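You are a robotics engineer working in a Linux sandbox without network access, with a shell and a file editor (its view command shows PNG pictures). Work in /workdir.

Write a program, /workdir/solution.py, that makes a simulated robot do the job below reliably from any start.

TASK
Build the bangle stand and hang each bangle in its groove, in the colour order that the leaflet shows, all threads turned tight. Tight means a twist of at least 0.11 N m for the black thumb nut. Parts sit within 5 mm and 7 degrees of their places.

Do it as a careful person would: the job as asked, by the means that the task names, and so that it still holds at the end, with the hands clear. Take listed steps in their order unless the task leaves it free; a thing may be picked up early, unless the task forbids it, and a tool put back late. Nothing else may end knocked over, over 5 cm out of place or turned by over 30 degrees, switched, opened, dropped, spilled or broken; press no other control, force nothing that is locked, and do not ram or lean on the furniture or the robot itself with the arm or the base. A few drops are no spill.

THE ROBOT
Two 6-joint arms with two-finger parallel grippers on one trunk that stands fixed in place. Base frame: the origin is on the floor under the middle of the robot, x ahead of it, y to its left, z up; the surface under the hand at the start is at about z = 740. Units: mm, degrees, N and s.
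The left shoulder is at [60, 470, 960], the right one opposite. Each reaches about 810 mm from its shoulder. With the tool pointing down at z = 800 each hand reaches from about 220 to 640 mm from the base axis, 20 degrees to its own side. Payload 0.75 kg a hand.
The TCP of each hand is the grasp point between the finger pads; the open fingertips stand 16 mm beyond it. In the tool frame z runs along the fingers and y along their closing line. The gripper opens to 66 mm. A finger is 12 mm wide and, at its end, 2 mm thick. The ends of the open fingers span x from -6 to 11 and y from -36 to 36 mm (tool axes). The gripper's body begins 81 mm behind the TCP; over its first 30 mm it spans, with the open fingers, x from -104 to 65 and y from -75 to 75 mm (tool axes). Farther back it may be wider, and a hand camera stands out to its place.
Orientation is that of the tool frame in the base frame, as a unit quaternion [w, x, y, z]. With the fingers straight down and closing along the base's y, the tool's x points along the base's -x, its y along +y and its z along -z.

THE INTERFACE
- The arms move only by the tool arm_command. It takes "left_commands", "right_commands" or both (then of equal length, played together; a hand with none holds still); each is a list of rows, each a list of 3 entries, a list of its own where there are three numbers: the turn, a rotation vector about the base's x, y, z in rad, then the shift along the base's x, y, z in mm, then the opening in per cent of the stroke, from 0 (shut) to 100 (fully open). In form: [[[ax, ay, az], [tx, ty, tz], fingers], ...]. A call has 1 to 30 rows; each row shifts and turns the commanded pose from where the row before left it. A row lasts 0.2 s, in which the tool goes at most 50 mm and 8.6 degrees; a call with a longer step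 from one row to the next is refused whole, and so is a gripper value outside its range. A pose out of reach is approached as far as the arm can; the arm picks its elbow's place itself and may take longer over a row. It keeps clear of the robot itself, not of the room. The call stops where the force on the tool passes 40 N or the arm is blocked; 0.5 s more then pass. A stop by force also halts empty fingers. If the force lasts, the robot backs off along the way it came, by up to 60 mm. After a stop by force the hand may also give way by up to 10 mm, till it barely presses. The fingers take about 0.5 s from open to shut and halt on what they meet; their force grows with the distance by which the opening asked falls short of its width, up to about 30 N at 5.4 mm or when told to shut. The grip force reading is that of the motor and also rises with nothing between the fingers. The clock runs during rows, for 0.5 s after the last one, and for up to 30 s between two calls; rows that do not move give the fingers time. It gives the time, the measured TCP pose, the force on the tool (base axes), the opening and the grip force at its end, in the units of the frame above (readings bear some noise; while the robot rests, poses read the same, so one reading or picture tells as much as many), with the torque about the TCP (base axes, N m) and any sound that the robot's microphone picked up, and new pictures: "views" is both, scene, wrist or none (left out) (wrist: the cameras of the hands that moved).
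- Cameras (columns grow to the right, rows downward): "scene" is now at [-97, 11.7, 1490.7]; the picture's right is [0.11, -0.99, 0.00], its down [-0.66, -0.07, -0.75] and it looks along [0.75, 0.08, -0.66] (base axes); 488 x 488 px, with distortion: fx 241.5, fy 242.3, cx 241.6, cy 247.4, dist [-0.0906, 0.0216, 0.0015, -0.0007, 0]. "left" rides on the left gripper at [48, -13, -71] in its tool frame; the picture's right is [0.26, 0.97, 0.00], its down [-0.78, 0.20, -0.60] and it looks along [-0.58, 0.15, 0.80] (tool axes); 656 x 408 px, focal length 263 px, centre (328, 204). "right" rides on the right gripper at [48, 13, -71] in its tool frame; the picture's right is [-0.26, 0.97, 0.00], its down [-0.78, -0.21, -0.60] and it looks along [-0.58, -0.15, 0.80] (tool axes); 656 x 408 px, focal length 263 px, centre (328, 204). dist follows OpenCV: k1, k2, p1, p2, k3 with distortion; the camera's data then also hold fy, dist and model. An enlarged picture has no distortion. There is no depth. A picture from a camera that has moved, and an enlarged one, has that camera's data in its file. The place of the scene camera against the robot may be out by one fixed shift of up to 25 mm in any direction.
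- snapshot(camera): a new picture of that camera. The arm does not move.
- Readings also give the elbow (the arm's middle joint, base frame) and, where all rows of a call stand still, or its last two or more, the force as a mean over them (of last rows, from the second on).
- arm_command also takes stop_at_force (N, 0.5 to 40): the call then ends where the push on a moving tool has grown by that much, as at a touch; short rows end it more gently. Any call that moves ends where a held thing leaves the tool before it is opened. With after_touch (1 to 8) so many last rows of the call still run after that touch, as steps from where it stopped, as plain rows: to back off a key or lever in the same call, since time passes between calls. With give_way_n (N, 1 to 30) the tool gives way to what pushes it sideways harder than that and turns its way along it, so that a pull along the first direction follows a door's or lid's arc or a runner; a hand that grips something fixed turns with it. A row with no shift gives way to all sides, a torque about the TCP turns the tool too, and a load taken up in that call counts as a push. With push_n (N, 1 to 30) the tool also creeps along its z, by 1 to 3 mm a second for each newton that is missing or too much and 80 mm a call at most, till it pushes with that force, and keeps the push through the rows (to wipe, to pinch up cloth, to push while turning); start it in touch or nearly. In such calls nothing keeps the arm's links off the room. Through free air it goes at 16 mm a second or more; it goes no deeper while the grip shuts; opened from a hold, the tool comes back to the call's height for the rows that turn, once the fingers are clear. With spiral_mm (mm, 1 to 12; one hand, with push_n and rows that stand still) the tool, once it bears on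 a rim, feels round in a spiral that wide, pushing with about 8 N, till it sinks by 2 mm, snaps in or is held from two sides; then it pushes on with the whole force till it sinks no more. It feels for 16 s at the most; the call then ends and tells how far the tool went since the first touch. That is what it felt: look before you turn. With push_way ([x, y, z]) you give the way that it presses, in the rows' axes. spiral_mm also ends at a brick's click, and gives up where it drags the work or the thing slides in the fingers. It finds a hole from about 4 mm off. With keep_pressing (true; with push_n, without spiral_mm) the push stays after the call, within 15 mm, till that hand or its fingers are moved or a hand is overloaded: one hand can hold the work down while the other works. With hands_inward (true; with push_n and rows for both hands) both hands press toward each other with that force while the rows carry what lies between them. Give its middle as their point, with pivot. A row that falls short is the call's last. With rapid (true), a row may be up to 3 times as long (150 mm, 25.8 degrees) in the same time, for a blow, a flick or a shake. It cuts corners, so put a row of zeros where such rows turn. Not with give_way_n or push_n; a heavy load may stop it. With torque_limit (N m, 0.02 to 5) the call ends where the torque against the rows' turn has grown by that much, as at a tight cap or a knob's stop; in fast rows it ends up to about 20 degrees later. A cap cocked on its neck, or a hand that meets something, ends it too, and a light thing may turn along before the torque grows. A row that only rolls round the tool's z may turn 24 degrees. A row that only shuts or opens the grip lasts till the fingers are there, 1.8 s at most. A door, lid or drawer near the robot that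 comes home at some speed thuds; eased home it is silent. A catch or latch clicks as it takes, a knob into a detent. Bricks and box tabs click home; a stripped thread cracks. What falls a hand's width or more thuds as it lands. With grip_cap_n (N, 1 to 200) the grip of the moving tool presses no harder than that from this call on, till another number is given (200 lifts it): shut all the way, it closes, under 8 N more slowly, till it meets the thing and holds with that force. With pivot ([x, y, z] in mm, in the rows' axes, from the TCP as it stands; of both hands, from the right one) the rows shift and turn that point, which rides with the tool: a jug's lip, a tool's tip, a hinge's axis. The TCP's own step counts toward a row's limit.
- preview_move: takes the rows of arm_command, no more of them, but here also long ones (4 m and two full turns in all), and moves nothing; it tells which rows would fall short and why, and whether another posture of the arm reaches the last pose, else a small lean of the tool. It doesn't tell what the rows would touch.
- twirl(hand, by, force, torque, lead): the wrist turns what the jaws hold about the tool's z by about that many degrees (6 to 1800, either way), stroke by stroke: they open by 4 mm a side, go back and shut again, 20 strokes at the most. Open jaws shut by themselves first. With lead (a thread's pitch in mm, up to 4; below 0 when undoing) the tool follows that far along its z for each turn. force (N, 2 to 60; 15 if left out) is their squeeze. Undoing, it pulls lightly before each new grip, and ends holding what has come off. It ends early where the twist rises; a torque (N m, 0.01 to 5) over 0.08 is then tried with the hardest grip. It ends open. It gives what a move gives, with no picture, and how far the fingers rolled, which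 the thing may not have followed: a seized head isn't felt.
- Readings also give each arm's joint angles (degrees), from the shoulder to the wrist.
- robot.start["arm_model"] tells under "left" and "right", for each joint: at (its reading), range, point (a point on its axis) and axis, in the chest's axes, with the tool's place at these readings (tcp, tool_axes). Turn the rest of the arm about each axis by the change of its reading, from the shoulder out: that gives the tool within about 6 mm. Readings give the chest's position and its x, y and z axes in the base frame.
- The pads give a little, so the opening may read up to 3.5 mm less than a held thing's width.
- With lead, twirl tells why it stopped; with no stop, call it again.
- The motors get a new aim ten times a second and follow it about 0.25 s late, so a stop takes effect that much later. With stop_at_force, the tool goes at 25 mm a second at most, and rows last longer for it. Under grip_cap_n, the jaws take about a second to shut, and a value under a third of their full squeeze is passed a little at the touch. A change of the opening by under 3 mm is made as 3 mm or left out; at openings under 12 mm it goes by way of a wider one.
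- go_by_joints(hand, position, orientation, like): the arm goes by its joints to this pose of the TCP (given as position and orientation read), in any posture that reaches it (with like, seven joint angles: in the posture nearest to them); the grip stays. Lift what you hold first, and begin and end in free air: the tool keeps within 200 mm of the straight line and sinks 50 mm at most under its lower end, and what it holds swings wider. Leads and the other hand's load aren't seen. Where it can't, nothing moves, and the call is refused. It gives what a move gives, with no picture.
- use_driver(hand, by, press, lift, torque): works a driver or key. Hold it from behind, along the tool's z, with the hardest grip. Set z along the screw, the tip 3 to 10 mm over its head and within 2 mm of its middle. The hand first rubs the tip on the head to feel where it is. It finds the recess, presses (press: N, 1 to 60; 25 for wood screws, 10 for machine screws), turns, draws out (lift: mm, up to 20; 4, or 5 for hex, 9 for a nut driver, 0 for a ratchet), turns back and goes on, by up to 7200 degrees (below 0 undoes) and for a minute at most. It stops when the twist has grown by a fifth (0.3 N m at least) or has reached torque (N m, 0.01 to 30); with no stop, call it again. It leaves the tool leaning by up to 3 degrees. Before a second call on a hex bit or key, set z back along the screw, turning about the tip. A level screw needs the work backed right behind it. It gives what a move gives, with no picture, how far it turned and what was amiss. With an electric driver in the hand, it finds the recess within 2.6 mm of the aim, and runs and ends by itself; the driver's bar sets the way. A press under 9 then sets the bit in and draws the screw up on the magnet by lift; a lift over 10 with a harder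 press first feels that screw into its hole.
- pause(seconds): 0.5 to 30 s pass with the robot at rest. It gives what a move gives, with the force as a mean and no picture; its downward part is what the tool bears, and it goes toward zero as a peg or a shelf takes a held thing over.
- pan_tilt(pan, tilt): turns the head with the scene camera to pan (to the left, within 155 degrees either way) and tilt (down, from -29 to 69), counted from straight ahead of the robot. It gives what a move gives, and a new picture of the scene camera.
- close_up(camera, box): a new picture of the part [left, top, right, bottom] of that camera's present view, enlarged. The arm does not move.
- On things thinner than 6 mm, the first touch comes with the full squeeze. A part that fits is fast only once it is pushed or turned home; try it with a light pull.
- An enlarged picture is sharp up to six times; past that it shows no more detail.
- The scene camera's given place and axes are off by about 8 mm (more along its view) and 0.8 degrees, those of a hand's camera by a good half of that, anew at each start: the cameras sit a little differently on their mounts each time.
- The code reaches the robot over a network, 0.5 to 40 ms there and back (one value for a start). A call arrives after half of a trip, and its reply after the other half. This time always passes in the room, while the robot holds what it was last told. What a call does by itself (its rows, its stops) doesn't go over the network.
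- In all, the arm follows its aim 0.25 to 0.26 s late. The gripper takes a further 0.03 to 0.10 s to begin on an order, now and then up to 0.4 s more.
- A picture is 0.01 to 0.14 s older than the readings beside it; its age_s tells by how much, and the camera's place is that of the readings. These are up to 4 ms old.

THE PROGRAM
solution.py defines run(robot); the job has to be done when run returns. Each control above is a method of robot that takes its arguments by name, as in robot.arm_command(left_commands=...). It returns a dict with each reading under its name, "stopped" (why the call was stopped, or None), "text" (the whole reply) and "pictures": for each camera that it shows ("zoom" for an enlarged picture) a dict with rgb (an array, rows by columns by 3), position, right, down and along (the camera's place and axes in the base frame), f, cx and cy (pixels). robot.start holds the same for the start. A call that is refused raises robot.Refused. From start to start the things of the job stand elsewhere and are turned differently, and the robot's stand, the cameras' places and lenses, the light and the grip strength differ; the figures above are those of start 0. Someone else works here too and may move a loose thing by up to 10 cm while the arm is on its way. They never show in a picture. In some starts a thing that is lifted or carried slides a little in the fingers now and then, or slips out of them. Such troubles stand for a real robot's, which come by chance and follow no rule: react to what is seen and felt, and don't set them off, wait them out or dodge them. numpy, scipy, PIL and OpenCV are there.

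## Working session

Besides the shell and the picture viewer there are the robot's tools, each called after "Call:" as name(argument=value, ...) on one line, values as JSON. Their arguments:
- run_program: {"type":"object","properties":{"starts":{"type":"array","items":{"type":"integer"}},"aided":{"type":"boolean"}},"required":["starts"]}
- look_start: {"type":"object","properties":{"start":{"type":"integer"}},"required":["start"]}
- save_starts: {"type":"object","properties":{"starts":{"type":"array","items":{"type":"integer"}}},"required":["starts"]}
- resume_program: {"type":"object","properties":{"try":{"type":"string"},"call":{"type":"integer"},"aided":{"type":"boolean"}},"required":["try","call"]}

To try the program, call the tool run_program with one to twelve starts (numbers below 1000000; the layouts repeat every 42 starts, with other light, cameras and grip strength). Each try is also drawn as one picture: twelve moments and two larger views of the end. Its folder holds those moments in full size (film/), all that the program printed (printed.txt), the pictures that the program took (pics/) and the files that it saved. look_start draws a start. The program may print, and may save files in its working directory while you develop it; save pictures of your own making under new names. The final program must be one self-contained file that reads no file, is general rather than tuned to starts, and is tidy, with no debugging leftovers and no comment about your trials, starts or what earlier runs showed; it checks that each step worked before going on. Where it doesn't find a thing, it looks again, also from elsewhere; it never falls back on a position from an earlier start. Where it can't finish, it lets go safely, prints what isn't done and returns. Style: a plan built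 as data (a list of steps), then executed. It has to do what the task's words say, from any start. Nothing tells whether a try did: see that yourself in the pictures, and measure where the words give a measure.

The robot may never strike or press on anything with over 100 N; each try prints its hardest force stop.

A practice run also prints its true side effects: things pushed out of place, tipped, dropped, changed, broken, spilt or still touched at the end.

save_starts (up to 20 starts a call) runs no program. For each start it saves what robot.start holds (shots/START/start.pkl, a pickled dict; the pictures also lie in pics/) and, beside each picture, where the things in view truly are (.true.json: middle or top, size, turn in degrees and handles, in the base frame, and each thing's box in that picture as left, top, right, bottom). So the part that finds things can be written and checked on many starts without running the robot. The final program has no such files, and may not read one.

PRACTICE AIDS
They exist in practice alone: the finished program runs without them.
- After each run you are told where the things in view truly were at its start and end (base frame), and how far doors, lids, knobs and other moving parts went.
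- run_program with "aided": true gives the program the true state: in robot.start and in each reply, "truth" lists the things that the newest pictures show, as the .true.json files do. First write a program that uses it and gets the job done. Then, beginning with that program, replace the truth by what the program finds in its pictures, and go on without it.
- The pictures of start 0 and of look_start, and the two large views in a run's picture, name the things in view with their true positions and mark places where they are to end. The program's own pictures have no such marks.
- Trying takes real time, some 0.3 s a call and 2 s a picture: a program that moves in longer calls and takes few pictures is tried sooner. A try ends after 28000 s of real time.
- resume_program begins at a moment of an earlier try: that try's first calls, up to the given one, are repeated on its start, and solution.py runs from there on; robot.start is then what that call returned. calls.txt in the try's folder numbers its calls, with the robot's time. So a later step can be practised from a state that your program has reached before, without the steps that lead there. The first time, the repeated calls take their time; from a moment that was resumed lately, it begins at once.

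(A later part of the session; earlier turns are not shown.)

```bash
cd /workdir; cat src/70_skills.py
```

```text
# ------------------------------------------------------------ getting ready

def clear_view(bench):
    for arm in bench.arms:
        arm.follow(paced(arm, [arm.q, arm.joints_for(PARK[arm.hand])])).go()


def level_head(bench):
    """Find the foot, and correct the head's height and tilt so that the foot lies level on the table."""
    seen = bench.search_foot(spread([1, 1, 4], 20)).pose
    upright = turn_about(bench.head.pose[:3, 3], np.cross(seen[:3, 2], EZ))
    correction = shift(z=FOOT_TOP - (upright @ seen)[2, 3]) @ upright
    bench.head.pose, seen = correction @ bench.head.pose, correction @ seen
    bench.foot.pose, bench.foot.place = level(seen[:3, 3], yaw_of(seen[:3, 0])), "foot"


def find_tray(bench, overview, side):
    """A tray's pose, from its dark floor and then its wooden rim."""
    _, rough = find_rectangle(overview, is_darker, TRAY_HALF, 200, 25, shift(470, 300 * side, TRAY_FLOOR),
                              (150, 110), 4.0, range(-24, 25, 6))
    view = bench.look(bench.head, square(rough[:3, 3], 150, 60), 20)
    _, pose = find_rectangle(view, is_wood, TRAY_HALF, 6, 6, level(rough[:3, 3]), 60, 2.0, range(-24, 25, 2))
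    score, pose = find_rectangle(view, is_wood, TRAY_HALF, 5, 5, pose, 6, 1.5, np.arange(-1.5, 2, 0.5))
    if score < 0.1:
        raise Trouble("a tray is not in sight")
    # Rolls may hide the left tray's near rim, and its post holder hides the far one.
    options = [pose @ shift(x=x) for x in range(-40, 41, 2)]
    return options[likeness(view, FULL_HOLDER, options).argmax()] if side > 0 else pose


def find_leaflet(overview, tray):
    """The leaflet stands behind a tray: its lower edge is a dark line, and its print is busy."""
    pose = find_line(overview, shift(tray[0, 3] + 240, tray[1, 3] + 40, TABLE), (110, 150), range(-28, 29), dark_line)
    colour, valid = overview.plan(pose @ turned(y=-75) @ shift(x=140), (110, 400), 4.0)
    busy = (np.abs(np.diff(colour.mean(-1), axis=1)).clip(0, 8) * valid[:, 1:]).mean(1)
    return pose @ shift(y=4 * np.convolve(busy, np.ones(100), "same").argmax() - 400)


def fill_slots(bench, parts, slots):
    """Tell which of these parts stands in which slot of a holder."""
    view = bench.look(bench.head, np.vstack([put(slot, part.shape.corners) for slot in slots for part in parts]), 15)
    scores = np.array([likeness(view, part.shape, slots, bench.things()) for part in parts])
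    for row, column in zip(*linear_sum_assignment(-scores)):
        parts[row].pose = slots[column]
    for part in parts:
        guess = Guess(part.shape, part.pose, spread(2, [2, 2, 1])).fit([view], bench.things(part), (6, 3, 2))
        part.pose = guess.pose if guess.share > 0.2 else None


def survey(bench):
    overview = bench.look(bench.head, WORK_AREA, 0)
    left, right = (find_tray(bench, overview, side) for side in (1, -1))
    before_trays = shift((left + right)[0, 3] / 2 - 220, 0, TABLE)
    bench.edge = find_line(overview, before_trays, (80, 300), range(-4, 5), brightening)
    bench.fixtures = [(TRAY, left), (POST_HOLDER, left), (TRAY, right), (RACK, right), (SIGN_HOLDER, right),
                      (LEAFLET, find_leaflet(overview, right))]
    trays = {"post": left, "roll": left, "bangle": right, "nut": right, "sign": right}
    bench.parts = [bench.foot] + [Part(place.part, trays[place.part.split()[-1]][:3, 3]) for place in PLACES.values()]
    for family, slots in (("post", POST_SLOTS), ("bangle", RACK_SLOTS), ("sign", SIGN_SLOTS)):
        fill_slots(bench, [part for part in bench.parts if part.name.endswith(family)],
                   [trays[family] @ slot for slot in slots])
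    for part in bench.parts:
        if part.pose is None:
            bench.find(part, bench.head, part.seen, 230)


def calibration_poses(bench, arm):
    """Poses in which a hand's camera sees the foot, with the joints as different as may be."""
    space, toward = bench.space(arm), yaw_of(bench.foot.pose[:3, 3] - arm.shoulder)
    for swing, tilt, height in ((0, 0, 1010), (-65, 12, 960), (-50, -22, 930), (0, 30, 900),
                                (55, -20, 960), (70, 20, 990), (20, -10, 900), (-25, 35, 1000),
                                (30, 35, 950), (-35, 25, 880), (10, 20, 1060)):
        pose = tool_pose([0, 0, height], toward + swing, tilt)
        eye, sight = put(pose, arm.mount[:3, 3]), pose[:3, :3] @ unit([-0.33, 0, 1])
        pose[:2, 3] = (bench.foot.pose[:3, 3] - eye - sight * (FOOT_TOP - eye[2]) / sight[2])[:2]
        for nearer in range(0, 200, 10):
            option = shift(*-nearer * heading(toward)) @ pose
            q = arm.joints_for(option)
            if arm.allows(q, 8) and min(space.gap(*body) for body in moving_bodies(arm, q)) >= ROOMY:
                yield option
                break


def calibrate(bench, hand):
    """Learn where an arm and its camera truly are, from views of its fingers and of the foot."""
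    arm = next(arm for arm in bench.arms if arm.hand == hand)
    for number, pose in enumerate(islice(calibration_poses(bench, arm), 7)):
        bench.travel(arm, pose, 40.0)
        if number == 0:
            arm.sight_fingers()
        bench.locate_foot()
        arm.sight(FOOT, bench.foot.pose, bench.things(bench.foot))
    bench.park(arm)
    if sum(q is not None for q, *_ in arm.sights) < 4:
        raise Trouble(f"the {hand} camera does not see the foot")


def reach_in(arm, tool, grasp, force=FULL_GRIP):
    """Close in on a grasp from the standoff, and shut the jaws on it."""
    for back, step in ((13, 15), (0, 5)):
        pose = tool @ shift(z=-back)
        arm.line(pose, step).go().settle(pose, within=1.3, turn_within=1.5, tries=3)
        if apart(arm.pose, pose)[0] > 7:
            let_go(arm, grasp.opening)
            raise Trouble(f"something is in the way of the {arm.hand} hand")
    width = arm.grip(force)
    if not -min(2.5, 0.7 * grasp.width) < width - grasp.width < (3 if grasp.lean is IDENTITY else 7):
        let_go(arm, grasp.opening)
        raise Trouble(f"the {arm.hand} hand closed to {width:.0f} mm instead of {grasp.width:.0f}")


def let_go(arm, opening, back=STANDOFF):
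    """Take all strain off, open the jaws and draw back."""
    arm.load = None
    arm.relax().jaws(opening).go(free=False)
    poses = [arm.pose @ shift(z=-share * back) for share in (1, 0.7, 0.4)]
    arm.line(next((pose for pose in poses if arm.allows(arm.joints_for(pose))), arm.pose), 10).go()


def slide_foot(bench, arm, grasp, path):
    """Pull the foot along a path. It trails the soft arm, so each pull is reckoned from where it has got to."""
    bench.park(bench.other(arm))
    arm.opening = grasp.opening
    bench.travel(arm, bench.foot.pose @ grasp.pose @ shift(z=-STANDOFF))
    planned = bench.foot.pose
    bench.locate_foot()
    guess = Guess(FOOT, bench.foot.pose, spread(1, 3)).fit([arm.look()], bench.things(bench.foot))
    if guess.share < 0.4 or apart(planned, guess.pose)[0] > 8:
        raise Trouble("the foot is no longer where it was")
    reach_in(arm, guess.pose @ grasp.pose, grasp)
    hold, lead = inv(bench.foot.pose) @ arm.pose, bench.foot.pose
    for goal in path[1:-1:2] + 5 * path[-1:]:
        before, lead, grip = lead, goal @ inv(bench.foot.pose) @ lead, inv(arm.pose) @ bench.foot.pose
        count = int(max(np.divide(apart(before, lead), (10, 5)))) + 1
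        joints = [arm.joints_for(blend(before, lead, (i + 1) / count) @ hold) for i in range(count)]
        if not all(arm.allows(q) for q in joints) or not near(lead, goal, 50, 25):
            break
        trailing = arm.follow(joints).go(free=False).pose @ grip
        bench.locate_foot(level(np.r_[trailing[:2, 3], FOOT_TOP], yaw_of(trailing[:3, 0])))
        if near(bench.foot.pose, path[-1], 4, 2):
            break
    let_go(arm, grasp.opening)


def bring_foot(bench):
    """Slide and turn the foot to where both arms can work over it."""
    for part in bench.parts:
        if part.pose is None:
            bench.seek(part)
    for done in range(6):
        bench.locate_foot()
        floor = FootMap(bench)
        for arm, grasp, region, goal in floor.strokes(0.7 * done ** 2):
            tools = [bench.foot.pose @ grasp.pose @ shift(z=-back) for back in (0, STANDOFF)]
            if tightness(Space(bench.things(bench.foot)), arm, tools, grasp.opening) < np.inf:
                slide_foot(bench, arm, grasp, floor.path(region, goal))
                break
        else:
            return


# ---------------------------------------------------------------- assembly

# A move takes a part and brings it to a goal: the name of a place, or a pose on the table, from where it goes on.
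Move = namedtuple("Move", "cost part choice goal")
DETOUR = 5.0     # the cost of putting a part down on its way


def lift_for(part, pose):
    """How far a part is lifted straight up. For a bangle that hangs, or lies flat, a little is enough."""
    return part.kind.lift if part.kind.gates or not part.place and abs(pose[2, 1]) < 0.5 else 8


def pick_visit(bench, arm, part, pose, may_clear=False):
    """The ways to take a part. Loose bangles near it may be cleared away first."""
    movable = [other for other in bench.parts if may_clear and other is not part and other.name.endswith("bangle")
               and other.pose is not None and not other.place and apart(other.pose, pose)[0] < 230]
    return Visit(Space(bench.things(part, *movable)), arm, pose, lift_for(part, pose) * EZ,
                 part.kind.symmetries, part.kind.grasps, taking=True, movable=movable)


def place_visit(bench, arm, part, name, grasps):
    end, start = put(target := bench.target(name), way_in(name))
    return Visit(Space(bench.things(part)), arm, frame(target[:3, :3], end), start - end,
                 part.kind.symmetries, grasps, tilt=0 if part.kind.gates else 30)


def rest_visit(bench, arm, part, pose, grasps):
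    return Visit(Space(bench.things(part)), arm, shift(z=1) @ pose, 30 * EZ, part.kind.symmetries, grasps)


def direct_choice(bench, part, pose, name):
    """The best way to take a part at a pose and bring it to a place without letting go."""
    return min((choose(pick_visit(bench, arm, part, pose, True), place_visit(bench, arm, part, name, part.kind.grasps))
                for arm in bench.arms), key=first)


def stepping_stones(bench, name):
    """Free places of the same sort, where a post or a roll can be taken anew by either hand."""
    return [other for other, place in PLACES.items()
            if other != name and other.endswith(name.split()[-1]) and other.endswith(("post", "roll"))
            and bench.mounted(place.parent) and not bench.mounted(other)]


def best_move(bench, part, name):
    """The best way to bring a part to its place: at once, or by way of another place of its sort."""
    choice = direct_choice(bench, part, part.pose, name)
    moves = [Move(choice.cost, part, choice, name)]
    for stone in stepping_stones(bench, name) if choice.cost > 8 else ():
        choice = direct_choice(bench, part, part.pose, stone)
        if choice.arm:
            onward = direct_choice(bench, part, bench.target(stone) @ shift(z=part.kind.stop), name)
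            moves.append(Move(choice.cost + onward.cost + 2, part, choice, stone))
    return min(moves, key=first)


def free_rests(bench, part):
    """Poses in which a part can be put down with room around it, those on its way to the stand first."""
    space, trays = Space(bench.things(part)), [pose[1, 3] for shape, pose in bench.fixtures if shape is TRAY]
    spots = [np.array([bench.edge[0, 3] + x, y, 0])
             for x in range(70, 330, 40) for y in np.arange(min(trays) - 170, max(trays) + 100, 40)]
    spots = [spot + bench.ground(spot) * EZ for spot in spots
             if bench.ground(spot) < FOOT_TOP and spot[1] > WALL_Y + 90]
    stand, source = bench.foot.pose[:3, 3], part.pose[:3, 3]
    spots.sort(key=lambda spot: norm((spot - stand)[:2] * [2, 1]) + 0.7 * norm(spot - source))
    for spot, (rest, yaws) in product(spots, part.kind.rests):
        size = np.ptp(put(rest, part.shape.corners), axis=0)
        steady = size[2] < 5.5 * size[:2].min()
        for yaw in range(0, int(yaws[-1]) + 1, 45) if steady else ():
            pose = level(spot, yaw) @ shift(*-put(rest, part.shape.middle)[:2]) @ rest
            corners = put(pose, part.shape.corners)
            if (corners[:, 0].min() > bench.edge[0, 3] + 15 and space.gap(part.shape, shift(z=14) @ pose) > 13
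                    and all(bench.ground(corner) == spot[2] for corner in corners[::5])):
                yield pose


def take(bench, part, choice):
    """Pick a part up. Returns False if others had to be cleared away first, or if it lies otherwise than it seemed."""
    arm, grasp = choice.arm, choice.grasp
    if choice.blockers:
        set_aside(bench, choice.blockers[0])
        return False
    bench.watch(bench.other(arm))
    planned = part.pose @ choice.symmetries[0]
    part.pose, arm.opening = planned, grasp.opening
    bench.travel(arm, planned @ grasp.pose @ grasp.lean @ shift(z=-STANDOFF))
    part.pose = seen = bench.sight_part(arm, part)
    if not near(seen, planned, 14, 20):
        return False
    tool, lift = seen @ grasp.pose @ grasp.lean, lift_for(part, seen)
    try:
        reach_in(arm, tool, grasp, FULL_GRIP if grasp.lean is IDENTITY else 8)
    except Trouble:
        if not part.place:
            part.lose(seen[:3, 3])
        raise
    arm.load, arm.held, arm.grasp = part, inv(grasp.pose), grasp
    if apart(arm.line(shift(z=lift) @ tool, 10).go(free=False).pose, shift(z=lift) @ tool)[0] > 11:
        arm.line(tool, 10).go(free=False)
        let_go(arm, grasp.opening)
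        raise Trouble(f"the {part.name} does not come free")
    part.place = None
    if arm.squeeze != FULL_GRIP:
        arm.grip()
    return True


def put_down(bench, arm, *poses):
    """Set the held part down: at a given pose, or wherever there is room, or else where it came from."""
    part, grasp = arm.load, arm.grasp._replace(pose=inv(arm.held))
    for pose in chain(poses, free_rests(bench, part), [part.pose]):
        choice = choose(rest_visit(bench, arm, part, pose, [grasp]), effort=60)
        if choice.arm and bench.has_way(arm, shift(z=30) @ (tool := pose @ choice.symmetries[0] @ grasp.pose)):
            bench.travel(arm, shift(z=30) @ tool)
            arm.line(shift(z=6) @ tool, 8).go().settle(shift(z=6) @ tool, within=2, turn_within=2, tries=2)
            arm.push(tool, -2 * EZ, tool[:3, 3])
            part.pose = pose
            return let_go(arm, grasp.opening)
    raise Trouble(f"there is no room to put the {part.name} down")


def transfer(bench, part, picks, pose, limit):
    """The best way, if there is one under a limit of cost, to take a part and put it down at a pose."""
    rests = [rest_visit(bench, pick.arm, part, pose, part.kind.grasps) for pick in picks]
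    choice = min((choose(pick, rest, effort=100, limit=limit) for pick, rest in zip(picks, rests)), key=first)
    if choice.arm and bench.has_way(choice.arm, shift(z=30) @ pose @ choice.symmetries[1] @ choice.grasp.pose):
< truncated lines 289-312 >
...m]
    goals = [place_visit(bench, arm, part, goal, part.kind.grasps)
             for goal in [name] + stepping_stones(bench, name) for arm in bench.arms]
    for pose in free_rests(bench, part) if picks else ():
        choice = transfer(bench, part, picks, pose, best.cost - DETOUR)
        if choice.arm:
            again = {arm: pick_visit(bench, arm, part, pose) for arm in bench.arms}
            onward = min(choose(again[goal.arm], goal, effort=150).cost for goal in goals)
            changed = apart(likest(part.kind, pose, part.pose), part.pose)[1] > 40
            cost = choice.cost + DETOUR + min(onward, 50 if changed else 100)
            best = min(best, Move(cost, part, choice, pose), key=first)
            tried += best.cost < 50
        if best.cost < DETOUR + 7 + tried / 8 or tried > 60:
            break
    return best


def advance(bench, name):
    """Bring a part for a place one step on: find it, clear the way to it, or move it. Or have it in a hand."""
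    finished = list(takewhile(name.__ne__, PLACES))
    parts = [part for part in bench.parts if part.name == PLACES[name].part and part.place not in finished]
    if any(part.pose is None and bench.seek(part) for part in parts):
        return
    parts = [part for part in parts if part.place == name] or [part for part in parts if part.pose is not None]
    if not parts:
        raise Missing(f"the {PLACES[name].part} is nowhere to be seen")
    for part in parts:
        if part.kind is KINDS["sign"] and abs(part.pose[2, 0]) > 0.6:
            part.kind, part.pose = KINDS["fallen sign"], part.pose @ inv(ON_END)
    move = min((best_move(bench, part, name) for part in parts), key=first)
    for part in parts:
        if move.cost > DETOUR + 7:
            move = min(move, best_detour(bench, part, name, move.cost), key=first)
    if not move.choice.arm:
        for part in parts:
            if not part.place:
                part.lose(put(part.pose, part.shape.middle))
        raise Trouble(f"the {PLACES[name].part} cannot be taken where it lies")
    if take(bench, move.part, move.choice):
        if not isinstance(move.goal, str):
            put_down(bench, move.choice.arm, move.goal)
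        elif move.goal != name:
            seat(bench, move.choice.arm, move.goal)


class Fitting:
    """A held part on its way into a place. Points are given in the place's frame, for the part's origin."""

    def __init__(self, bench, arm, name):
        self.bench, self.arm, self.name, self.kind = bench, arm, name, arm.load.kind
        self.end, self.start = way_in(name)
        self.symmetry = inv(likest(self.kind, arm.pose @ arm.held, bench.target(name))) @ arm.pose @ arm.held

    def tool(self, point):
        return self.bench.target(self.name) @ shift(*point) @ self.symmetry @ inv(self.arm.held)

    def where(self):
        return put(inv(self.bench.target(self.name)), (self.arm.pose @ self.arm.held)[:3, 3])

    def measure(self, doubt=HELD):
        self.bench.measure_load(self.arm, self.name, doubt)

    def settle(self, point, **options):
        tip = point + EZ * self.kind.shape.corners[:, 2].min() * bool(self.kind.gates)
        return self.arm.settle(self.tool(point), put(self.bench.target(self.name), tip), **options)

    def under_way(self):
        """Whether the part is between the start of its way and the end, or on its roll."""
        way, here = self.start - self.end, self.where() - self.end
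        along = here @ unit(way)
        upright = apart(self.symmetry, inv(self.bench.target(self.name)) @ self.arm.pose @ self.arm.held)[1] < 10
        return upright and -25 < along < norm(way) - 10 and norm(here - along * unit(way)) < 15

    def approach(self):
        """Bring the part to the start of its way in, and see how it sits in the hand there."""
        self.bench.locate_foot()
        if self.under_way():
            return self.measure()
        for _ in range(3):
            grasp = self.arm.grasp._replace(pose=inv(self.arm.held))
            choice = choose(place_visit(self.bench, self.arm, self.arm.load, self.name, [grasp]))
            if not choice.arm:
                put_down(self.bench, self.arm)
                raise Trouble("the part cannot be brought to its place as it is held")
            self.symmetry = choice.symmetries[0]
            planned = self.tool(self.start)
            self.bench.travel(self.arm, planned)
            self.bench.watch(self.bench.other(self.arm))
            self.bench.locate_foot()
            try:
                self.measure(CARRIED)
            except Trouble:     # it has swung round in the fingers
                put_down(self.bench, self.arm)
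                raise
            if near(self.tool(self.start), planned, 12, 7):
                return

    def enter(self, gate):
        """Line the part up just over a gate and ease it in; if it lands on the rim, try a little to the side."""
        for offset in [0 * EX] * 2 + [0.9 * heading(yaw) for yaw in (0, 180, 90, 270)]:
            self.arm.line(self.tool((gate + 4) * EZ), 6).go()
            self.settle((gate + 3) * EZ, within=1.2, weights=(1, 1, 0.6), tries=3)
            self.measure()
            self.settle(offset + (gate + 1.5) * EZ, within=0.5, turn_within=1.0, weights=(1, 1, 0.35))
            self.settle(offset + (gate - 5) * EZ, within=0.6, turn_within=1.5, weights=(1, 1, 0.4), tries=4, free=False)
            if self.where()[2] < gate - 3:
                return
        trouble = Trouble(f"the {self.arm.load.name} does not go in")
        if self.kind.flips and gate == self.kind.gates[0]:     # it may be held the wrong way up
            self.arm.line(self.tool(self.start), 6).go()
            put_down(self.bench, self.arm)
        raise trouble

    def insert(self):
        """Take the part through its gates and press it home, harder and with a little rocking if need be."""
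        for gate in self.kind.gates:
            if self.where()[2] > gate - 4:
                self.enter(gate)
        held, tip = self.arm.held, self.bench.target(self.name)[:3, 3]
        for force, rock, enough in ((4, 0 * EX, 2), (9, 1.5 * EX, 2.5), (9, -1.5 * EX, 3),
                                    (12, 1.5 * EY, 3.5), (12, -1.5 * EY, 4)):
            self.arm.line(self.tool(self.end), 4).go(free=False)
            self.arm.push(turn_about(tip, rad(rock)) @ self.tool(self.end), -force * EZ, tip)
            self.measure()
            *aside, height = self.where()
            if height < self.end[2] + enough:
                return
            if height > gate - 2 or norm(aside) > 4 or apart(held, self.arm.held)[1] > 5:     # it stands on the rim
                break
        if height > gate - 6:     # deeper in, it is let go to settle by its weight
            if PLACES[self.name].parent == "foot":
                self.arm.line(shift(z=self.start[2] - height) @ self.arm.pose, 6).go()
            raise Trouble(f"the {self.arm.load.name} does not go home")

    def thread(self):
        """Pass a bangle over its roll, clear of it, and lower it into the groove."""
        if not self.under_way():
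            self.arm.line(self.tool(self.start), 10).go()
            self.settle(self.start, within=2.0, turn_within=2.5, tries=3)
        self.arm.line(self.tool(self.end), 10).go()
        self.measure()
        self.settle(self.end - 3 * EZ, within=1.5, turn_within=1.5, tries=3)
        self.settle(5.5 * EZ, within=1.2, turn_within=1.5, tries=3, free=False)


def mount(bench, name):
    for _ in range(14):
        if PLACES[name].part == "nut" and bench.mounted(name) and bench.mounted(name).pose[2, 2] > 0:
            return
        for arm in bench.arms:
            if arm.load and arm.load.kind is KINDS["fallen sign"] and name == "sign":
                stand_on_end(bench, arm)
            elif arm.load and arm.load.name == PLACES[name].part:
                return seat(bench, arm, name)
            elif arm.load:
                put_down(bench, arm)
        advance(bench, name)
    raise Trouble(f"there is no way to bring the {PLACES[name].part} to its place")


def seat(bench, arm, name):
    """Put the held part in a place, let go, and see that it sits there."""
    part, fitting = arm.load, Fitting(bench, arm, name)
    fitting.approach()
    fitting.insert() if part.kind.gates else fitting.thread()
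    part.pose, part.place = bench.target(name) @ shift(z=part.kind.stop), name
    let_go(arm, arm.grasp.opening)
    bench.inspect(arm, name)
    if part.kind.stop:
        if not on_stud(bench, name):
            raise Trouble(f"the {name} has not stayed on its stud")
        return
    distance, angle = bench.misfit(name)
    if distance > 4.2 or angle > 5.5:
        raise Trouble(f"the {name} sits {distance:.1f} mm and {angle:.1f} degrees from its place")


def stand_on_end(bench, arm):
    """Put a fallen sign in the slot, where it can be taken by its faces, and read which of its edges is the top."""
    sign = arm.load
    seat(bench, arm, "sign")
    views = bench.views(arm, put(sign.pose, sign.shape.corners), 15)
    sign.pose = max((sign.pose @ turned(z=yaw) @ ON_END for yaw in (0, 180)),
                    key=lambda pose: sum(lettering(view, pose) for view in views))
    sign.kind = KINDS["sign"]._replace(symmetries=[IDENTITY, turned(z=180)])


def on_stud(bench, name):
    """Whether a nut is on its stud. There the thread has caught it, so that it cannot be lifted off."""
    nut = bench.mounted(name)
    if norm(put(inv(bench.target(name)), nut.pose[:3, 3])[:2]) > 9:
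        nut.place = None
    return nut.place == name


NUT_OPENING, NUT_DEPTH = 35, 3.5
TIGHT = 0.12     # N m, a little over what a nut needs


def turning_range(bench, nut):
    """The arm, the slant and the range of yaws with which a nut is best turned."""
    space, options = Space(bench.things(nut)), [(np.inf,)]
    for tilt, arm in product(sorted(range(-24, 25, 6), key=abs), bench.arms):
        if (tilt / 9) ** 2 > min(options, key=first)[0]:
            break
        yaws = yaw_of(nut.pose[:3, 3] - arm.shoulder) + np.arange(150, -151, -15)
        tools = np.array([[pinch(nut.pose[:3, 3], yaw, tilt, NUT_DEPTH + more) for more in (6, -24)] for yaw in yaws])
        costs = reach_cost(arm, tools[:, 0, :3, 3] - (HAND + 6) * tools[:, 0, :3, 2])
        costs = np.array([cost if cost == np.inf else cost + tightness(space, arm, pair @ shift(z=-3), NUT_OPENING)
                          for cost, pair in zip(costs, tools)])
        runs, count = ndimage.label(costs < np.inf)
        for free in (runs == number for number in range(1, count + 1)):
            if free.sum() > 3:
                cost = 400 / np.ptp(yaws[free]) + (tilt / 9) ** 2 + 0.3 * costs[free].mean()
                options.append((cost, arm, tilt, yaws[free]))
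    if len(options) == 1:
        raise Trouble("no arm can turn the nut")
    _, arm, tilt, yaws = min(options, key=first)
    return arm, tilt, np.linspace(yaws[0], yaws[-1], int(np.ptp(yaws) / 19) + 2)


def stroke(arm, tools, **options):
    """Turn a nut through tool poses, and come back with open jaws.

    Returns the share of the way that was made, which is 0 if the nut was missed, and whether its twist ended it.
    """
    if apart(arm.pose, tools[0])[0] > 8:
        arm.line(tools[0], 6).go()
    arm.settle(tools[0], within=1.5, turn_within=2.0, tries=3)
    joints, resisted = [arm.joints_for(tool) for tool in tools], False
    if not all(arm.allows(q) for q in joints):
        raise Trouble("the nut is out of reach")
    try:
        arm.jaws(0).follow(joints[1:], rapid=True).go(free=False, rapid=True, **options)
    except Stopped as stop:
        resisted = "torque" in str(stop)
    made, held = norm(joints - arm.q, axis=1).argmin(), arm.width > 15
    arm.relax().jaws(NUT_OPENING).follow(joints[:max(made, 1)][::-1], rapid=True).go(rapid=True)
    return held * made / (len(joints) - 1), held and resisted


def tighten(bench, name):
    """Run a nut down in strokes till it resists, turn on till the fingers slip on it, and try its twist again."""
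    mount(bench, name)
    nut = bench.mounted(name)
    arm, tilt, yaws = turning_range(bench, nut)
    bench.watch(bench.other(arm))
    arm.opening = NUT_OPENING
    bench.travel(arm, pinch(nut.pose[:3, 3], yaws[0], tilt, NUT_DEPTH) @ shift(z=-24))
    turns, forced, tight = np.inf, False, False
    for _ in range(int(THREAD * 360 / np.ptp(yaws)) + 8):
        if turns > 2:
            bench.locate_foot()
            drift, turns = bench.inspect(arm, name), 0.0
            left = put(inv(bench.target(name)), nut.pose[:3, 3])[2]
            if tight and left < 1:
                return let_go(arm, NUT_OPENING, 30)
            if left < -4.5:     # only a nut that is upside down sinks so far, and the thread does not catch it
                nut.pose = nut.pose @ turned(x=180)
                break
            if tight or not on_stud(bench, name):
                break
            # The post wobbles in its hole, so the hand aims at the middle of that play.
            seat = put(drift, np.r_[put(bench.foot.pose, on_foot(name)[:3, 3])[:2], bench.target(name)[2, 3]])
        heights = np.clip(left - turns - (yaws[0] - yaws) / 360, 0, STUD)
        tools = [pinch(seat + height * EZ, yaw, tilt, NUT_DEPTH) for height, yaw in zip(heights, yaws)]
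        share, resisted = stroke(arm, tools, torque_limit=TIGHT)
        tight, forced = forced and resisted and share * np.ptp(yaws) < 65, resisted
        if forced and not tight:
            stroke(arm, tools[:3])
        turns += np.inf if tight or not share and not resisted else share * np.ptp(yaws) / 360
    let_go(arm, NUT_OPENING, 30)
    raise Trouble(f"the {name} does not run down tight")


def review(bench, name):
    """Look at a bangle once more, and hang it anew if it has left its groove."""
    if bench.mounted(name):
        for arm in bench.arms:
            bench.watch(arm)
        bench.inspect(bench.arm_near(bench.target(name)[:3, 3]), name)
    if not bench.mounted(name) or max(np.divide(bench.misfit(name), (4.5, 6.5))) > 1:
        mount(bench, name)


def rest_hands(bench):
    for arm in bench.arms:
        if arm.load:
            put_down(bench, arm)
    bench.park(*bench.arms)


def recover(bench):
    """After trouble: note what has been dropped, take empty hands away from what they are at, and find the foot."""
    for arm in bench.arms:
        arm.cancel()
        arm.failures.append(arm.goal)
        if arm.load and not arm.holds():
            arm.load.lose((arm.pose @ arm.held)[:3, 3])
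            arm.load = None
        if not arm.load and bench.fixtures and bench.space(arm).gap(*arm.bodies()[0]) < 8:
            let_go(arm, max(arm.opening, arm.width + 12))
    if bench.fixtures:
        try:
            bench.locate_foot()
        except Trouble:
            bench.park(*bench.arms)
            bench.locate_foot()
```

```bash
cd /workdir; sed -n 286,315p src/70_skills.py; cat src/60_bench.py
```

```text
    rests = [rest_visit(bench, pick.arm, part, pose, part.kind.grasps) for pick in picks]
    choice = min((choose(pick, rest, effort=100, limit=limit) for pick, rest in zip(picks, rests)), key=first)
    if choice.arm and bench.has_way(choice.arm, shift(z=30) @ pose @ choice.symmetries[1] @ choice.grasp.pose):
        return choice
    return NO_CHOICE


def set_aside(bench, part):
    """Put a bangle down near where it is, but well away from the stand and from the other parts."""
    others = [other.pose for other in bench.parts if other.pose is not None and not other.name.endswith("bangle")]

    def cost(pose):
        distance, angle = apart(likest(part.kind, pose, part.pose), part.pose)
        return distance + angle + 4 * max(0, 220 - min(apart(pose, other)[0] for other in others))

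    picks = [pick_visit(bench, arm, part, part.pose) for arm in bench.arms]
    for number, pose in enumerate(sorted(free_rests(bench, part), key=cost)[:60]):
        choice = transfer(bench, part, picks, pose, 5 + number)
        if choice.arm:
            return take(bench, part, choice) and put_down(bench, choice.arm, pose)
    raise Trouble(f"the {part.name} is in the way and cannot be moved")


def best_detour(bench, part, name, limit):
    """The cheapest way to put a part down so that it can go on to its place; failing that, in another pose."""
    best, tried = Move(limit, part, NO_CHOICE, None), 0
    picks = [pick for arm in bench.arms if choose(pick := pick_visit(bench, arm, part, part.pose, True)).arm]
    goals = [place_visit(bench, arm, part, goal, part.kind.grasps)
             for goal in [name] + stepping_stones(bench, name) for arm in bench.arms]
    for pose in free_rests(bench, part) if picks else ():


# --------------------------------------------------------------- the bench

ON_TABLE = spread([0.02, 0.02, 4], [8, 8, 0.05])
LOOSE = spread([3, 3, 5], [4, 4, 3])
HELD, CARRIED = spread(2.5, 2.5), spread(2.5, [2.5, 2.5, 8])     # on its way, a part may sink in the fingers
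PLAY = {"foot": spread([0.02, 0.02, 0.5], [1, 1, 0.05]), "post": spread(1.5, 0.6), "roll": spread(2, 2)}
OWN_SLACK, WATCHER_SLACK, HEAD_SLACK = spread(0.4, 1.3), spread(0.3, 1.0), spread(0.15, 0.7)
SURE, LIKELY, POSSIBLE = 1.28, 1.15, 0.75      # scores of a find: its likeness and the share of its outline, added
WORK_AREA = np.array([[x, y, TABLE] for x in (200, 850) for y in (-560, 560)])


def square(centre, half, height=0.0):
    return centre + np.array(list(product((-half, half), (-half, half), (0, height))))


def is_darker(colour):
    light = colour.min(-1)
    return light < 0.6 * np.percentile(light, 80)


def brightening(grey):
    rise = np.log((np.roll(grey, -2, 1) + 10) / (np.roll(grey, 2, 1) + 10))
    return rise * (np.roll(grey, -3, 1) > 0.6 * np.percentile(grey, 80))


def dark_line(grey):
    return 1 - grey / np.maximum(np.minimum(np.roll(grey, 2, 1), np.roll(grey, -2, 1)), 30)


def knurling(view, pose):
    """How well a close view bears out a nut's pose: there are grooves down its side and across its top, none below."""
    eye, out = put(inv(pose), view.eye), Tube(1, 0, 1).spokes(0.05)
    if view.f / norm(eye) < 3.5:
        return 0.0

    def grooves(points, way, normal):
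        facing = np.broadcast_to((unit(eye - points) * normal).sum(-1).clip(0.25) - 0.25, points.shape[:2])
        facing = facing * view.shows(view.project(put(pose, points)))
        steps = np.array([[points + sign * 0.35 * step for sign in (1, -1)] for step in (np.cross(EZ, out), way)])
        light = np.log(10 + sample(view.image, view.project(put(pose, steps))).mean(-1))
        across, along = (np.abs(light[:, 0] - light[:, 1]) * facing).mean((1, 2))
        return (across - along) / (across + along + 0.002)

    top, ring = eye[2] > 0, np.arange(4.5, 9.1, 0.5)[:, None, None] * out
    side = grooves(10.4 * out + np.arange(-4, 4.1, 1)[:, None, None] * EZ, EZ, out)
    end = grooves(ring + (5 if top else -9) * EZ, out, EZ if top else -EZ)
    return side + (1.5 * end if top else -end if end < 0 else -3 * end) - 0.3


def lettering(view, pose):
    """How busy a view is where a sign at this pose has its heading."""
    face = 2 * np.sign(put(inv(pose), view.eye)[0])
    pixels = view.project(put(pose, np.array([[[face, y, z] for z in range(31, 38)] for y in range(-22, 23)])))
    light, shown = np.log(10 + sample(view.image, pixels).mean(-1)), view.shows(pixels)
    return (np.abs(np.diff(light, axis=0)) * (shown[1:] & shown[:-1])).mean()


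class Part:
    """A part of the job. pose is None while it is lost, and seen is where it last was; place is where it is mounted.

    mirages are spots where it seemed to be from afar, but was not.
    """

    def __init__(self, name, seen):
        self.name, self.mirages = name, []
        self.lose(seen)

    @property
    def shape(self):
        return self.kind.shape

    def lose(self, seen):
        self.kind, self.pose, self.seen, self.place = KINDS[self.name], None, seen, None


class Bench:
    """The robot, and what it knows of the things on the table."""

    def __init__(self, robot):
        self.head, self.arms = Head(robot), []
        self.arms += [Arm(robot, hand, self.arms) for hand in SIDE]
        self.foot = Part("foot", WORK_AREA.mean(0))
        self.parts, self.fixtures, self.edge, self.watchers = [self.foot], [], None, set()

    def other(self, arm):
        return next(other for other in self.arms if other is not arm)

    def arm_near(self, point):
        return min(self.arms, key=lambda arm: norm(arm.shoulder - point))

    def mounted(self, name):
        return next((part for part in self.parts if part.place == name), None)

    def target(self, name):
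        return self.mounted(PLACES[name].parent).pose @ PLACES[name].offset

    def things(self, *without):
        without += tuple(arm.load for arm in self.arms)
        return self.fixtures + [(part.shape, part.pose) for part in self.parts
                                if part.pose is not None and part not in without]

    def ground(self, point):
        """The height of what there is to lie on at a point."""
        for shape, pose in self.things():
            if shape in (TRAY, FOOT) and (np.abs(put(inv(pose), point)[:2]) < shape.corners[2, :2]).all():
                return pose[2, 3]
        return TABLE

    # Getting about

    def space(self, arm, *without):
        return Space(self.things(*without) + self.other(arm).bodies())

    def has_way(self, arm, pose):
        end = arm.joints_for(pose)
        return arm.allows(end) and route(Space(self.things()), arm, end, 20.0) is not None

    def way(self, arm, end, margin):
        space = self.space(arm)
        path = low_route(space, arm, end, margin + 8, self.edge) if arm.load else None
        return route(space, arm, end, margin) if path is None else path

    def travel(self, arm, pose, margin=20.0):
        """Go to a pose by a clear way. If the other arm is in that way, it is parked first."""
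        arm.goal, end, other = pose, arm.joints_for(pose), self.other(arm)
        if not arm.allows(end):
            raise Trouble(f"the {arm.hand} arm cannot reach {pose[:3, 3].round()}")
        roomy = min(Space(other.bodies(), room=False).gap(*body) for body in moving_bodies(arm, end)) > 35
        path = self.way(arm, end, margin) if roomy or pose is PARK[arm.hand] else None
        if path is None and pose is not PARK[arm.hand]:
            self.park(other)
            path = self.way(arm, end, margin)
        if path is None:
            raise Trouble(f"the {arm.hand} arm has no clear way to {pose[:3, 3].round()}")
        self.watchers.discard(arm)
        arm.follow(path).go()

    def viewpoint(self, arm, target, options):
        """The first pose that is open to an arm, of those from which its camera sees a target below its fingers."""
        space = self.space(arm)
        for azimuth, elevation, distance in options:
            pose = tool_pose([0, 0, 0], azimuth + 180, 74 - elevation)
            eye = target + distance * (np.cos(rad(elevation)) * heading(azimuth) + np.sin(rad(elevation)) * EZ)
            pose[:3, 3] = eye - put(pose, arm.mount[:3, 3])
            q = arm.joints_for(pose)
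            if arm.allows(q, 6) and min(space.gap(*body) for body in moving_bodies(arm, q)) > 30:
                return pose
        raise Trouble(f"the {arm.hand} camera has nowhere to look from")

    def watch(self, arm):
        """Set an idle arm's camera where it sees the stand from the side, under the other hand."""
        if arm in self.watchers:
            return
        side, along = -SIDE[arm.hand], yaw_of(self.foot.pose[:3, 0])

        def cost(option):
            azimuth, elevation, distance = option
            blocked = max(0, 28 - abs(wrap(2 * (azimuth - along))) / 2)
            return abs(side * azimuth - 105) / 20 + blocked / 5 + abs(elevation - 30) / 8 + abs(distance - 420) / 60

        options = sorted(product(side * np.arange(75, 146, 10), (30, 38, 46), (350, 390, 420, 460)), key=cost)
        arm.opening = FULL_OPENING
        self.travel(arm, self.viewpoint(arm, put(self.foot.pose, [16, 0, 80]), options))
        self.locate_foot()
        arm.sight(FOOT, self.foot.pose, self.things(self.foot) + self.other(arm).bodies())
        self.watchers.add(arm)

    def park(self, *arms):
        for arm in arms:
            if apart(arm.pose, PARK[arm.hand])[0] > 40:
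                self.travel(arm, PARK[arm.hand])

    # Looking

    def look(self, camera, points, margin=25.0, slack=EXACT):
        view = camera.look(points, margin)
        view.slack = slack
        for arm in self.arms:
            for shape, pose in arm.bodies() if arm is not camera else []:
                view.cover(shape, pose, 1.5)
        return view

    def views(self, arm, points, margin):
        """Views from a working arm's own camera, the head and the other arm, if that is watching."""
        cameras = [(arm, OWN_SLACK), (self.head, HEAD_SLACK)]
        cameras += [(watcher, WATCHER_SLACK) for watcher in self.watchers if watcher is not arm]
        return [self.look(camera, points, margin, slack) for camera, slack in cameras]

    def search_foot(self, doubt):
        """A fit of the foot from scratch, with its holes and its slot where the picture is dark."""
        middle = shift(500 if self.edge is None else self.edge[0, 3] + 270, 0, FOOT_TOP - 6)
        score, rough = find_rectangle(self.look(self.head, WORK_AREA, 0), is_wood, FOOT_HALF + 2, 200, 24,
                                      middle, (220, 300), 4.0, range(0, 180, 4))
        view, others = self.look(self.head, put(rough, FOOT.corners), 30), self.things(self.foot)
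        pose = Guess(FOOT, shift(z=6) @ rough, doubt).fit([view], others, (24, 12, 6)).pose
        marks = [[x, 0, 0] for x in HOLE_X.values()] + [[SLOT_X, y, 0] for y in (-24, 0, 24)]
        pose = min((pose, pose @ turned(z=180)), key=lambda p: sample(view.image, view.project(put(p, marks))).mean())
        guess = Guess(FOOT, pose, doubt).fit([view], others, (8, 4, 3, 3))
        if score < 0.3 or guess.share < 0.55:
            raise Trouble("the foot is not in sight")
        return guess

    def locate_foot(self, expected=None):
        """Look whether the foot is where it should be, else search for it."""
        expected = self.foot.pose if expected is None else expected
        view, others = self.look(self.head, put(expected, FOOT.corners), 20), self.things(self.foot)
        if view.shows(view.project(put(expected, FOOT.points))).mean() < 0.3:
            return
        nudges = [expected @ level([x, y, 0], yaw) @ inv(expected)
                  for yaw, x, y in product((0, -7, 7), (0, -14, 14), (0, -14, 14))]
        guess = best_fit((Guess(FOOT, expected, ON_TABLE, nudge=nudge).fit([view], others, (reach, 5, 2))
                          for nudge in nudges for reach in (6, 14)), 0.88)
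        if guess.share < 0.7:
            with suppress(Trouble):
                guess = best_fit([guess, self.search_foot(ON_TABLE)], 1)
        if guess.share < 0.55:
            raise Trouble("the foot is not in sight")
        yaw = yaw_of(guess.pose[:3, 0])
        yaw += 180 * (heading(yaw) @ expected[:3, 0] < -0.7)     # its two ends look much alike
        self.move_stand(level(np.r_[guess.pose[:2, 3], FOOT_TOP], yaw))

    def move_stand(self, foot):
        """Note a new pose of the foot. What is mounted goes along, unless it has been seen there already."""
        motion = foot @ inv(self.foot.pose)
        for part in self.parts if not near(foot, self.foot.pose, 0.8, 0.4) else ():
            if part.place:
                home = foot @ on_foot(part.place)
                part.pose = min((motion @ part.pose, part.pose),
                                key=lambda pose: sum(apart(likest(part.kind, pose, home), home)))

    def identify(self, part, view, spot, reach, starts=()):
        """The score and the pose of the best fit of a part in a view, lying within reach of a spot."""
        others, kind, shape, guesses = self.things(part), part.kind, part.shape, []

        def best_with(poses):
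            fits = (Guess(shape, pose, LOOSE).fit([view], others, (8, 4, 2)) for pose in poses)
            guesses.extend(guess for guess in fits if guess.count > 20 and self.vacant(part, guess.pose))
            if not guesses:
                return 0.0, None
            poses, counts = [guess.pose for guess in guesses], np.array([guess.count for guess in guesses])
            shares = np.array([guess.share for guess in guesses])
            holes = shares * [hollowness(view, shape, pose) for pose in poses]
            scores = likeness(view, shape, poses, others) + shares + 0.8 * holes
            scores -= [0.1 * (bool(kind.leans) and 0.25 < abs(pose[2, :3] @ kind.axis) < 0.96) for pose in poses]
            scores += [part.name == "nut" and knurling(view, pose) for pose in poses]
            best = (scores + 0.2 * holes + 0.3 * counts / counts.max()).argmax()
            return scores[best], poses[best]

        centre = np.r_[spot[:2], self.ground(spot)]
        starts = [*starts, *search(view, shape, kind.rests + kind.leans, centre, reach, others)]
        score, pose = best_with(starts + [pose @ flip for pose in starts for flip in kind.flips])
        if pose is None or part.name != "nut":
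            return score, pose
        # A nut's outline is much the same however it lies, and its shadow is as dark as it is.
        # So each way to lie is tried where it shows, and where that puts its hole on the darkest spot nearby.
        for _ in range(2):
            starts = []
            for rest, yaws in kind.rests + kind.leans:
                middle = put(rest, shape.middle)
                place = view.onto(put(pose, shape.middle), centre[2] + middle[2])
                starts += [level(place, yaw) @ shift(*-middle) @ rest for yaw in yaws]
            _, pose = best_with(starts + [onto_hole(view, shape, start, 12) for start in starts])
        return best_with(shift(x, y) @ pose @ flip
                         for flip in [IDENTITY] + kind.flips for x, y in product((-4, 0, 4), repeat=2))

    def vacant(self, part, pose):
        """Whether a loose part at this pose would have its middle over the table and clear of all other things."""
        middle = put(pose, [part.shape.middle])
        clear = all(shape.gap(put(inv(place), middle)) > 1 for shape, place in self.things(part))
        return bool(part.place) or clear and put(inv(self.edge), middle[0])[0] > -5

    def mistaken(self, part, view, pose):
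        """Whether a roll that has been found is the other roll. The short one fits fairly well onto the long one."""
        if not part.name.endswith("roll"):
            return False
        long, short = (likeness(view, KINDS[f"{size} roll"].shape, [pose], self.things(part))[0] for size in ROLL_HALF)
        return (short > long + 0.06) != part.name.startswith("short")

    def find(self, part, camera, centre, reach):
        """Search a square of the table for a part, with a closer look at whatever may be it."""
        centre, best, spots = np.r_[centre[:2], (TABLE + TRAY_FLOOR) / 2], (LIKELY, None), []
        view, mirages = self.look(camera, square(centre, reach, 30), 10), part.mirages * (camera is self.head)
        for rough in search(view, part.shape, part.kind.rests + part.kind.leans, centre, reach, self.things(part), 6):
            spot = put(rough, part.shape.middle)
            raised_spot = view.onto(spot, spot[2] + FOOT_TOP - centre[2])
            if self.ground(raised_spot) == FOOT_TOP:
                rough, spot = shift(*raised_spot - spot) @ rough, raised_spot
            if best[0] < SURE and self.vacant(part, rough) and all(norm(spot - seen) > 12 for seen in spots):
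                close = self.look(camera, put(rough, part.shape.corners), 25)
                score, pose = self.identify(part, close, spot, 20)
                if (score > best[0] and not self.mistaken(part, close, pose)
                        and all(norm(put(pose, part.shape.middle) - mirage) > 10 for mirage in mirages)):
                    best = score, pose
                spots.append(spot)
        part.pose = best[1]
        return part.pose is not None

    def find_from_above(self, part, centre):
        arm, target = self.arm_near(centre), np.r_[centre[:2], TABLE]
        azimuths = yaw_of(arm.shoulder - centre) + np.array([0, -30, 30])
        with suppress(Trouble):
            self.travel(arm, self.viewpoint(arm, target, product(azimuths, (75, 65, 55, 45), (330, 400))))
            if self.find(part, arm, centre, 140):
                return True
        self.park(arm)
        return False

    def find_in_place(self, part):
        """Look whether a part that fell near a free place of its own has dropped into it, or has stuck on its way."""
        for name, place in PLACES.items():
            if (place.part == part.name and self.mounted(place.parent) and not self.mounted(name)
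                    and norm((self.target(name)[:3, 3] - part.seen)[:2]) < 120):
                end, start = way_in(name)
                ends = (end, start - HOVER * EZ) if part.kind.gates else (-start * EY / 2, start * EY)
                poses = [self.target(name) @ shift(*point) for point in np.linspace(*ends, 12)]
                view = self.look(self.head, np.vstack([put(pose, part.shape.corners) for pose in poses]))
                guess = best_fit((Guess(part.shape, pose, spread(5, 2.5)).fit([view], self.things(part), (8, 4, 2))
                                  for pose in poses), 0.85)
                if guess.share > 0.6 and guess.count > 20:
                    part.pose, part.place = guess.pose, name
                    return True
        return False

    def seek(self, part):
        """Find a lost part, with the head and with the hands' cameras: near where it was, then all over."""
        self.park(*self.arms)
        self.locate_foot()
        tiles = [np.array([self.edge[0, 3] + x, y, TABLE]) for x in (130, 380) for y in (-390, -130, 130, 390)]
        tiles.sort(key=lambda tile: norm(tile - part.seen))
        return (self.find(part, self.head, part.seen, 150) or self.find_in_place(part)
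                or self.find_from_above(part, part.seen) or any(self.find(part, self.head, tile, 150) for tile in tiles)
                or any(self.find_from_above(part, tile) for tile in tiles[:6]))

    def sight_part(self, arm, part):
        """Where an arm's own camera sees a part that it is about to take."""
        middle = put(part.pose, part.shape.middle)
        view = self.look(arm, put(part.pose, part.shape.corners), 18)
        starts = [shift(*view.pose[:3, :2] @ offset) @ part.pose for offset in product((0, -3.5, 3.5), repeat=2)]
        guess = best_fit((Guess(part.shape, start, LOOSE).fit([view], self.things(part), (10, 6, 3, 2))
                          for start in starts), 0.75)
        if guess.share > 0.5 and (part.place or not part.kind.flips):
            return guess.pose
        score, pose = self.identify(part, view, middle, 25, [guess.pose])
        if score < (LIKELY if part.kind.flips else POSSIBLE):
            part.lose(middle)
            part.mirages.append(middle)
            raise Trouble(f"the {part.name} is no longer where it was")
        return likest(part.kind, pose, part.pose)

    def measure(self, arm, part, pose, name, doubt):
        """Fit a part near a place, together with what carries that place, in all cameras at once.

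        Returns its guess, and the motion that takes true places to those of the arm's own camera.
        """
        support, middle = self.mounted(PLACES[name].parent), put(pose, part.shape.middle)
        entry = put(self.target(name), part.shape.corners[part.shape.corners[:, 2].argmin()] * EZ)
        views, outcomes = self.views(arm, np.vstack([put(pose, part.shape.corners), square(entry, 16, 20)]), 14), {}

        def fit(nudge):
            guess = Guess(part.shape, pose, doubt, middle, shift(*nudge))
            base = Guess(support.shape, support.pose, PLAY[support.name.split()[-1]])
            reaches = (8, 8, 4, 2) if nudge.any() else (16, 16, 8, 4, 2)
            outcomes[guess] = base, match([guess, base], views, self.things(part, support), reaches)[0]
            return guess

        sunk = [-depth * EZ for depth in np.arange(0, 1.5 * np.sqrt(doubt[5, 5]), 10)]
        aside = [arm.pose[:3, :3] @ [x, 0, z] for x, z in product((0, -3.5, 3.5), repeat=2) if x or z]
        guess = best_fit(chain([best_fit(map(fit, sunk), 0.85)], map(fit, aside)), 0.55)
        base, drift = outcomes[guess]
        if base.share > 0.3:
            support.pose = base.pose
        return guess, drift

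    def measure_load(self, arm, name, doubt):
        guess, _ = self.measure(arm, arm.load, arm.pose @ arm.held, name, doubt)
        if guess.share < 0.4:
            view = self.look(arm, put(guess.start, guess.shape.corners), 25)
            wide = Guess(guess.shape, guess.start, spread(10, 6), arm.pose[:3, 3]).fit([view], (), (30, 20, 10, 5, 3))
            again, _ = self.measure(arm, arm.load, wide.pose, name, doubt)
            guess = again if again.share > 1.15 * guess.share else guess
        if guess.share < 0.25:
            raise Trouble(f"the {arm.load.name} is not seen in the {arm.hand} hand")
        arm.held = inv(arm.pose) @ guess.pose

    def misfit(self, name):
        """How far the part in a place is from it, in mm and degrees."""
        part, target = self.mounted(name), self.target(name)
        return apart(likest(part.kind, part.pose, target), target)

    def glimpse(self, arm, part):
        """Whether a part shows near where it should be, when looked at from close by."""
        middle = put(part.pose, part.shape.middle)
        azimuths = yaw_of(arm.shoulder - middle) + np.array([0, -35, 35, -70, 70])
        self.travel(arm, self.viewpoint(arm, middle, product(azimuths, (55, 40, 70), (200, 260, 330))))
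        view = self.look(arm, put(part.pose, part.shape.corners), 30)
        guesses = [Guess(part.shape, part.pose @ shift(y=y), spread(5, 5)).fit([view], self.things(part), (14, 8, 4, 2))
                   for y in part.shape.radius * np.array([0, -0.3, 0.3, -0.6, 0.6])]
        best = max(guesses, key=lambda guess: guess.count)
        part.pose = best.pose if best.share > 0.4 else part.pose
        return best.share > 0.4

    def inspect(self, arm, name):
        """Measure the part in a place anew. Returns the motion from true places to those of the arm's camera."""
        part = self.mounted(name)
        guess, drift = self.measure(arm, part, part.pose, name, spread(3, 3))
        if guess.share < 0.3:
            self.locate_foot()
            guess, drift = self.measure(arm, part, part.pose, name, spread(3, 3))
        if guess.share < 0.3 and not self.glimpse(arm, part):
            part.lose(part.pose[:3, 3])
            raise Trouble(f"the {part.name} is not in its place")
        if guess.share < 0.3:
            return IDENTITY
        part.pose = likest(part.kind, guess.pose, self.target(name))
        return drift
```

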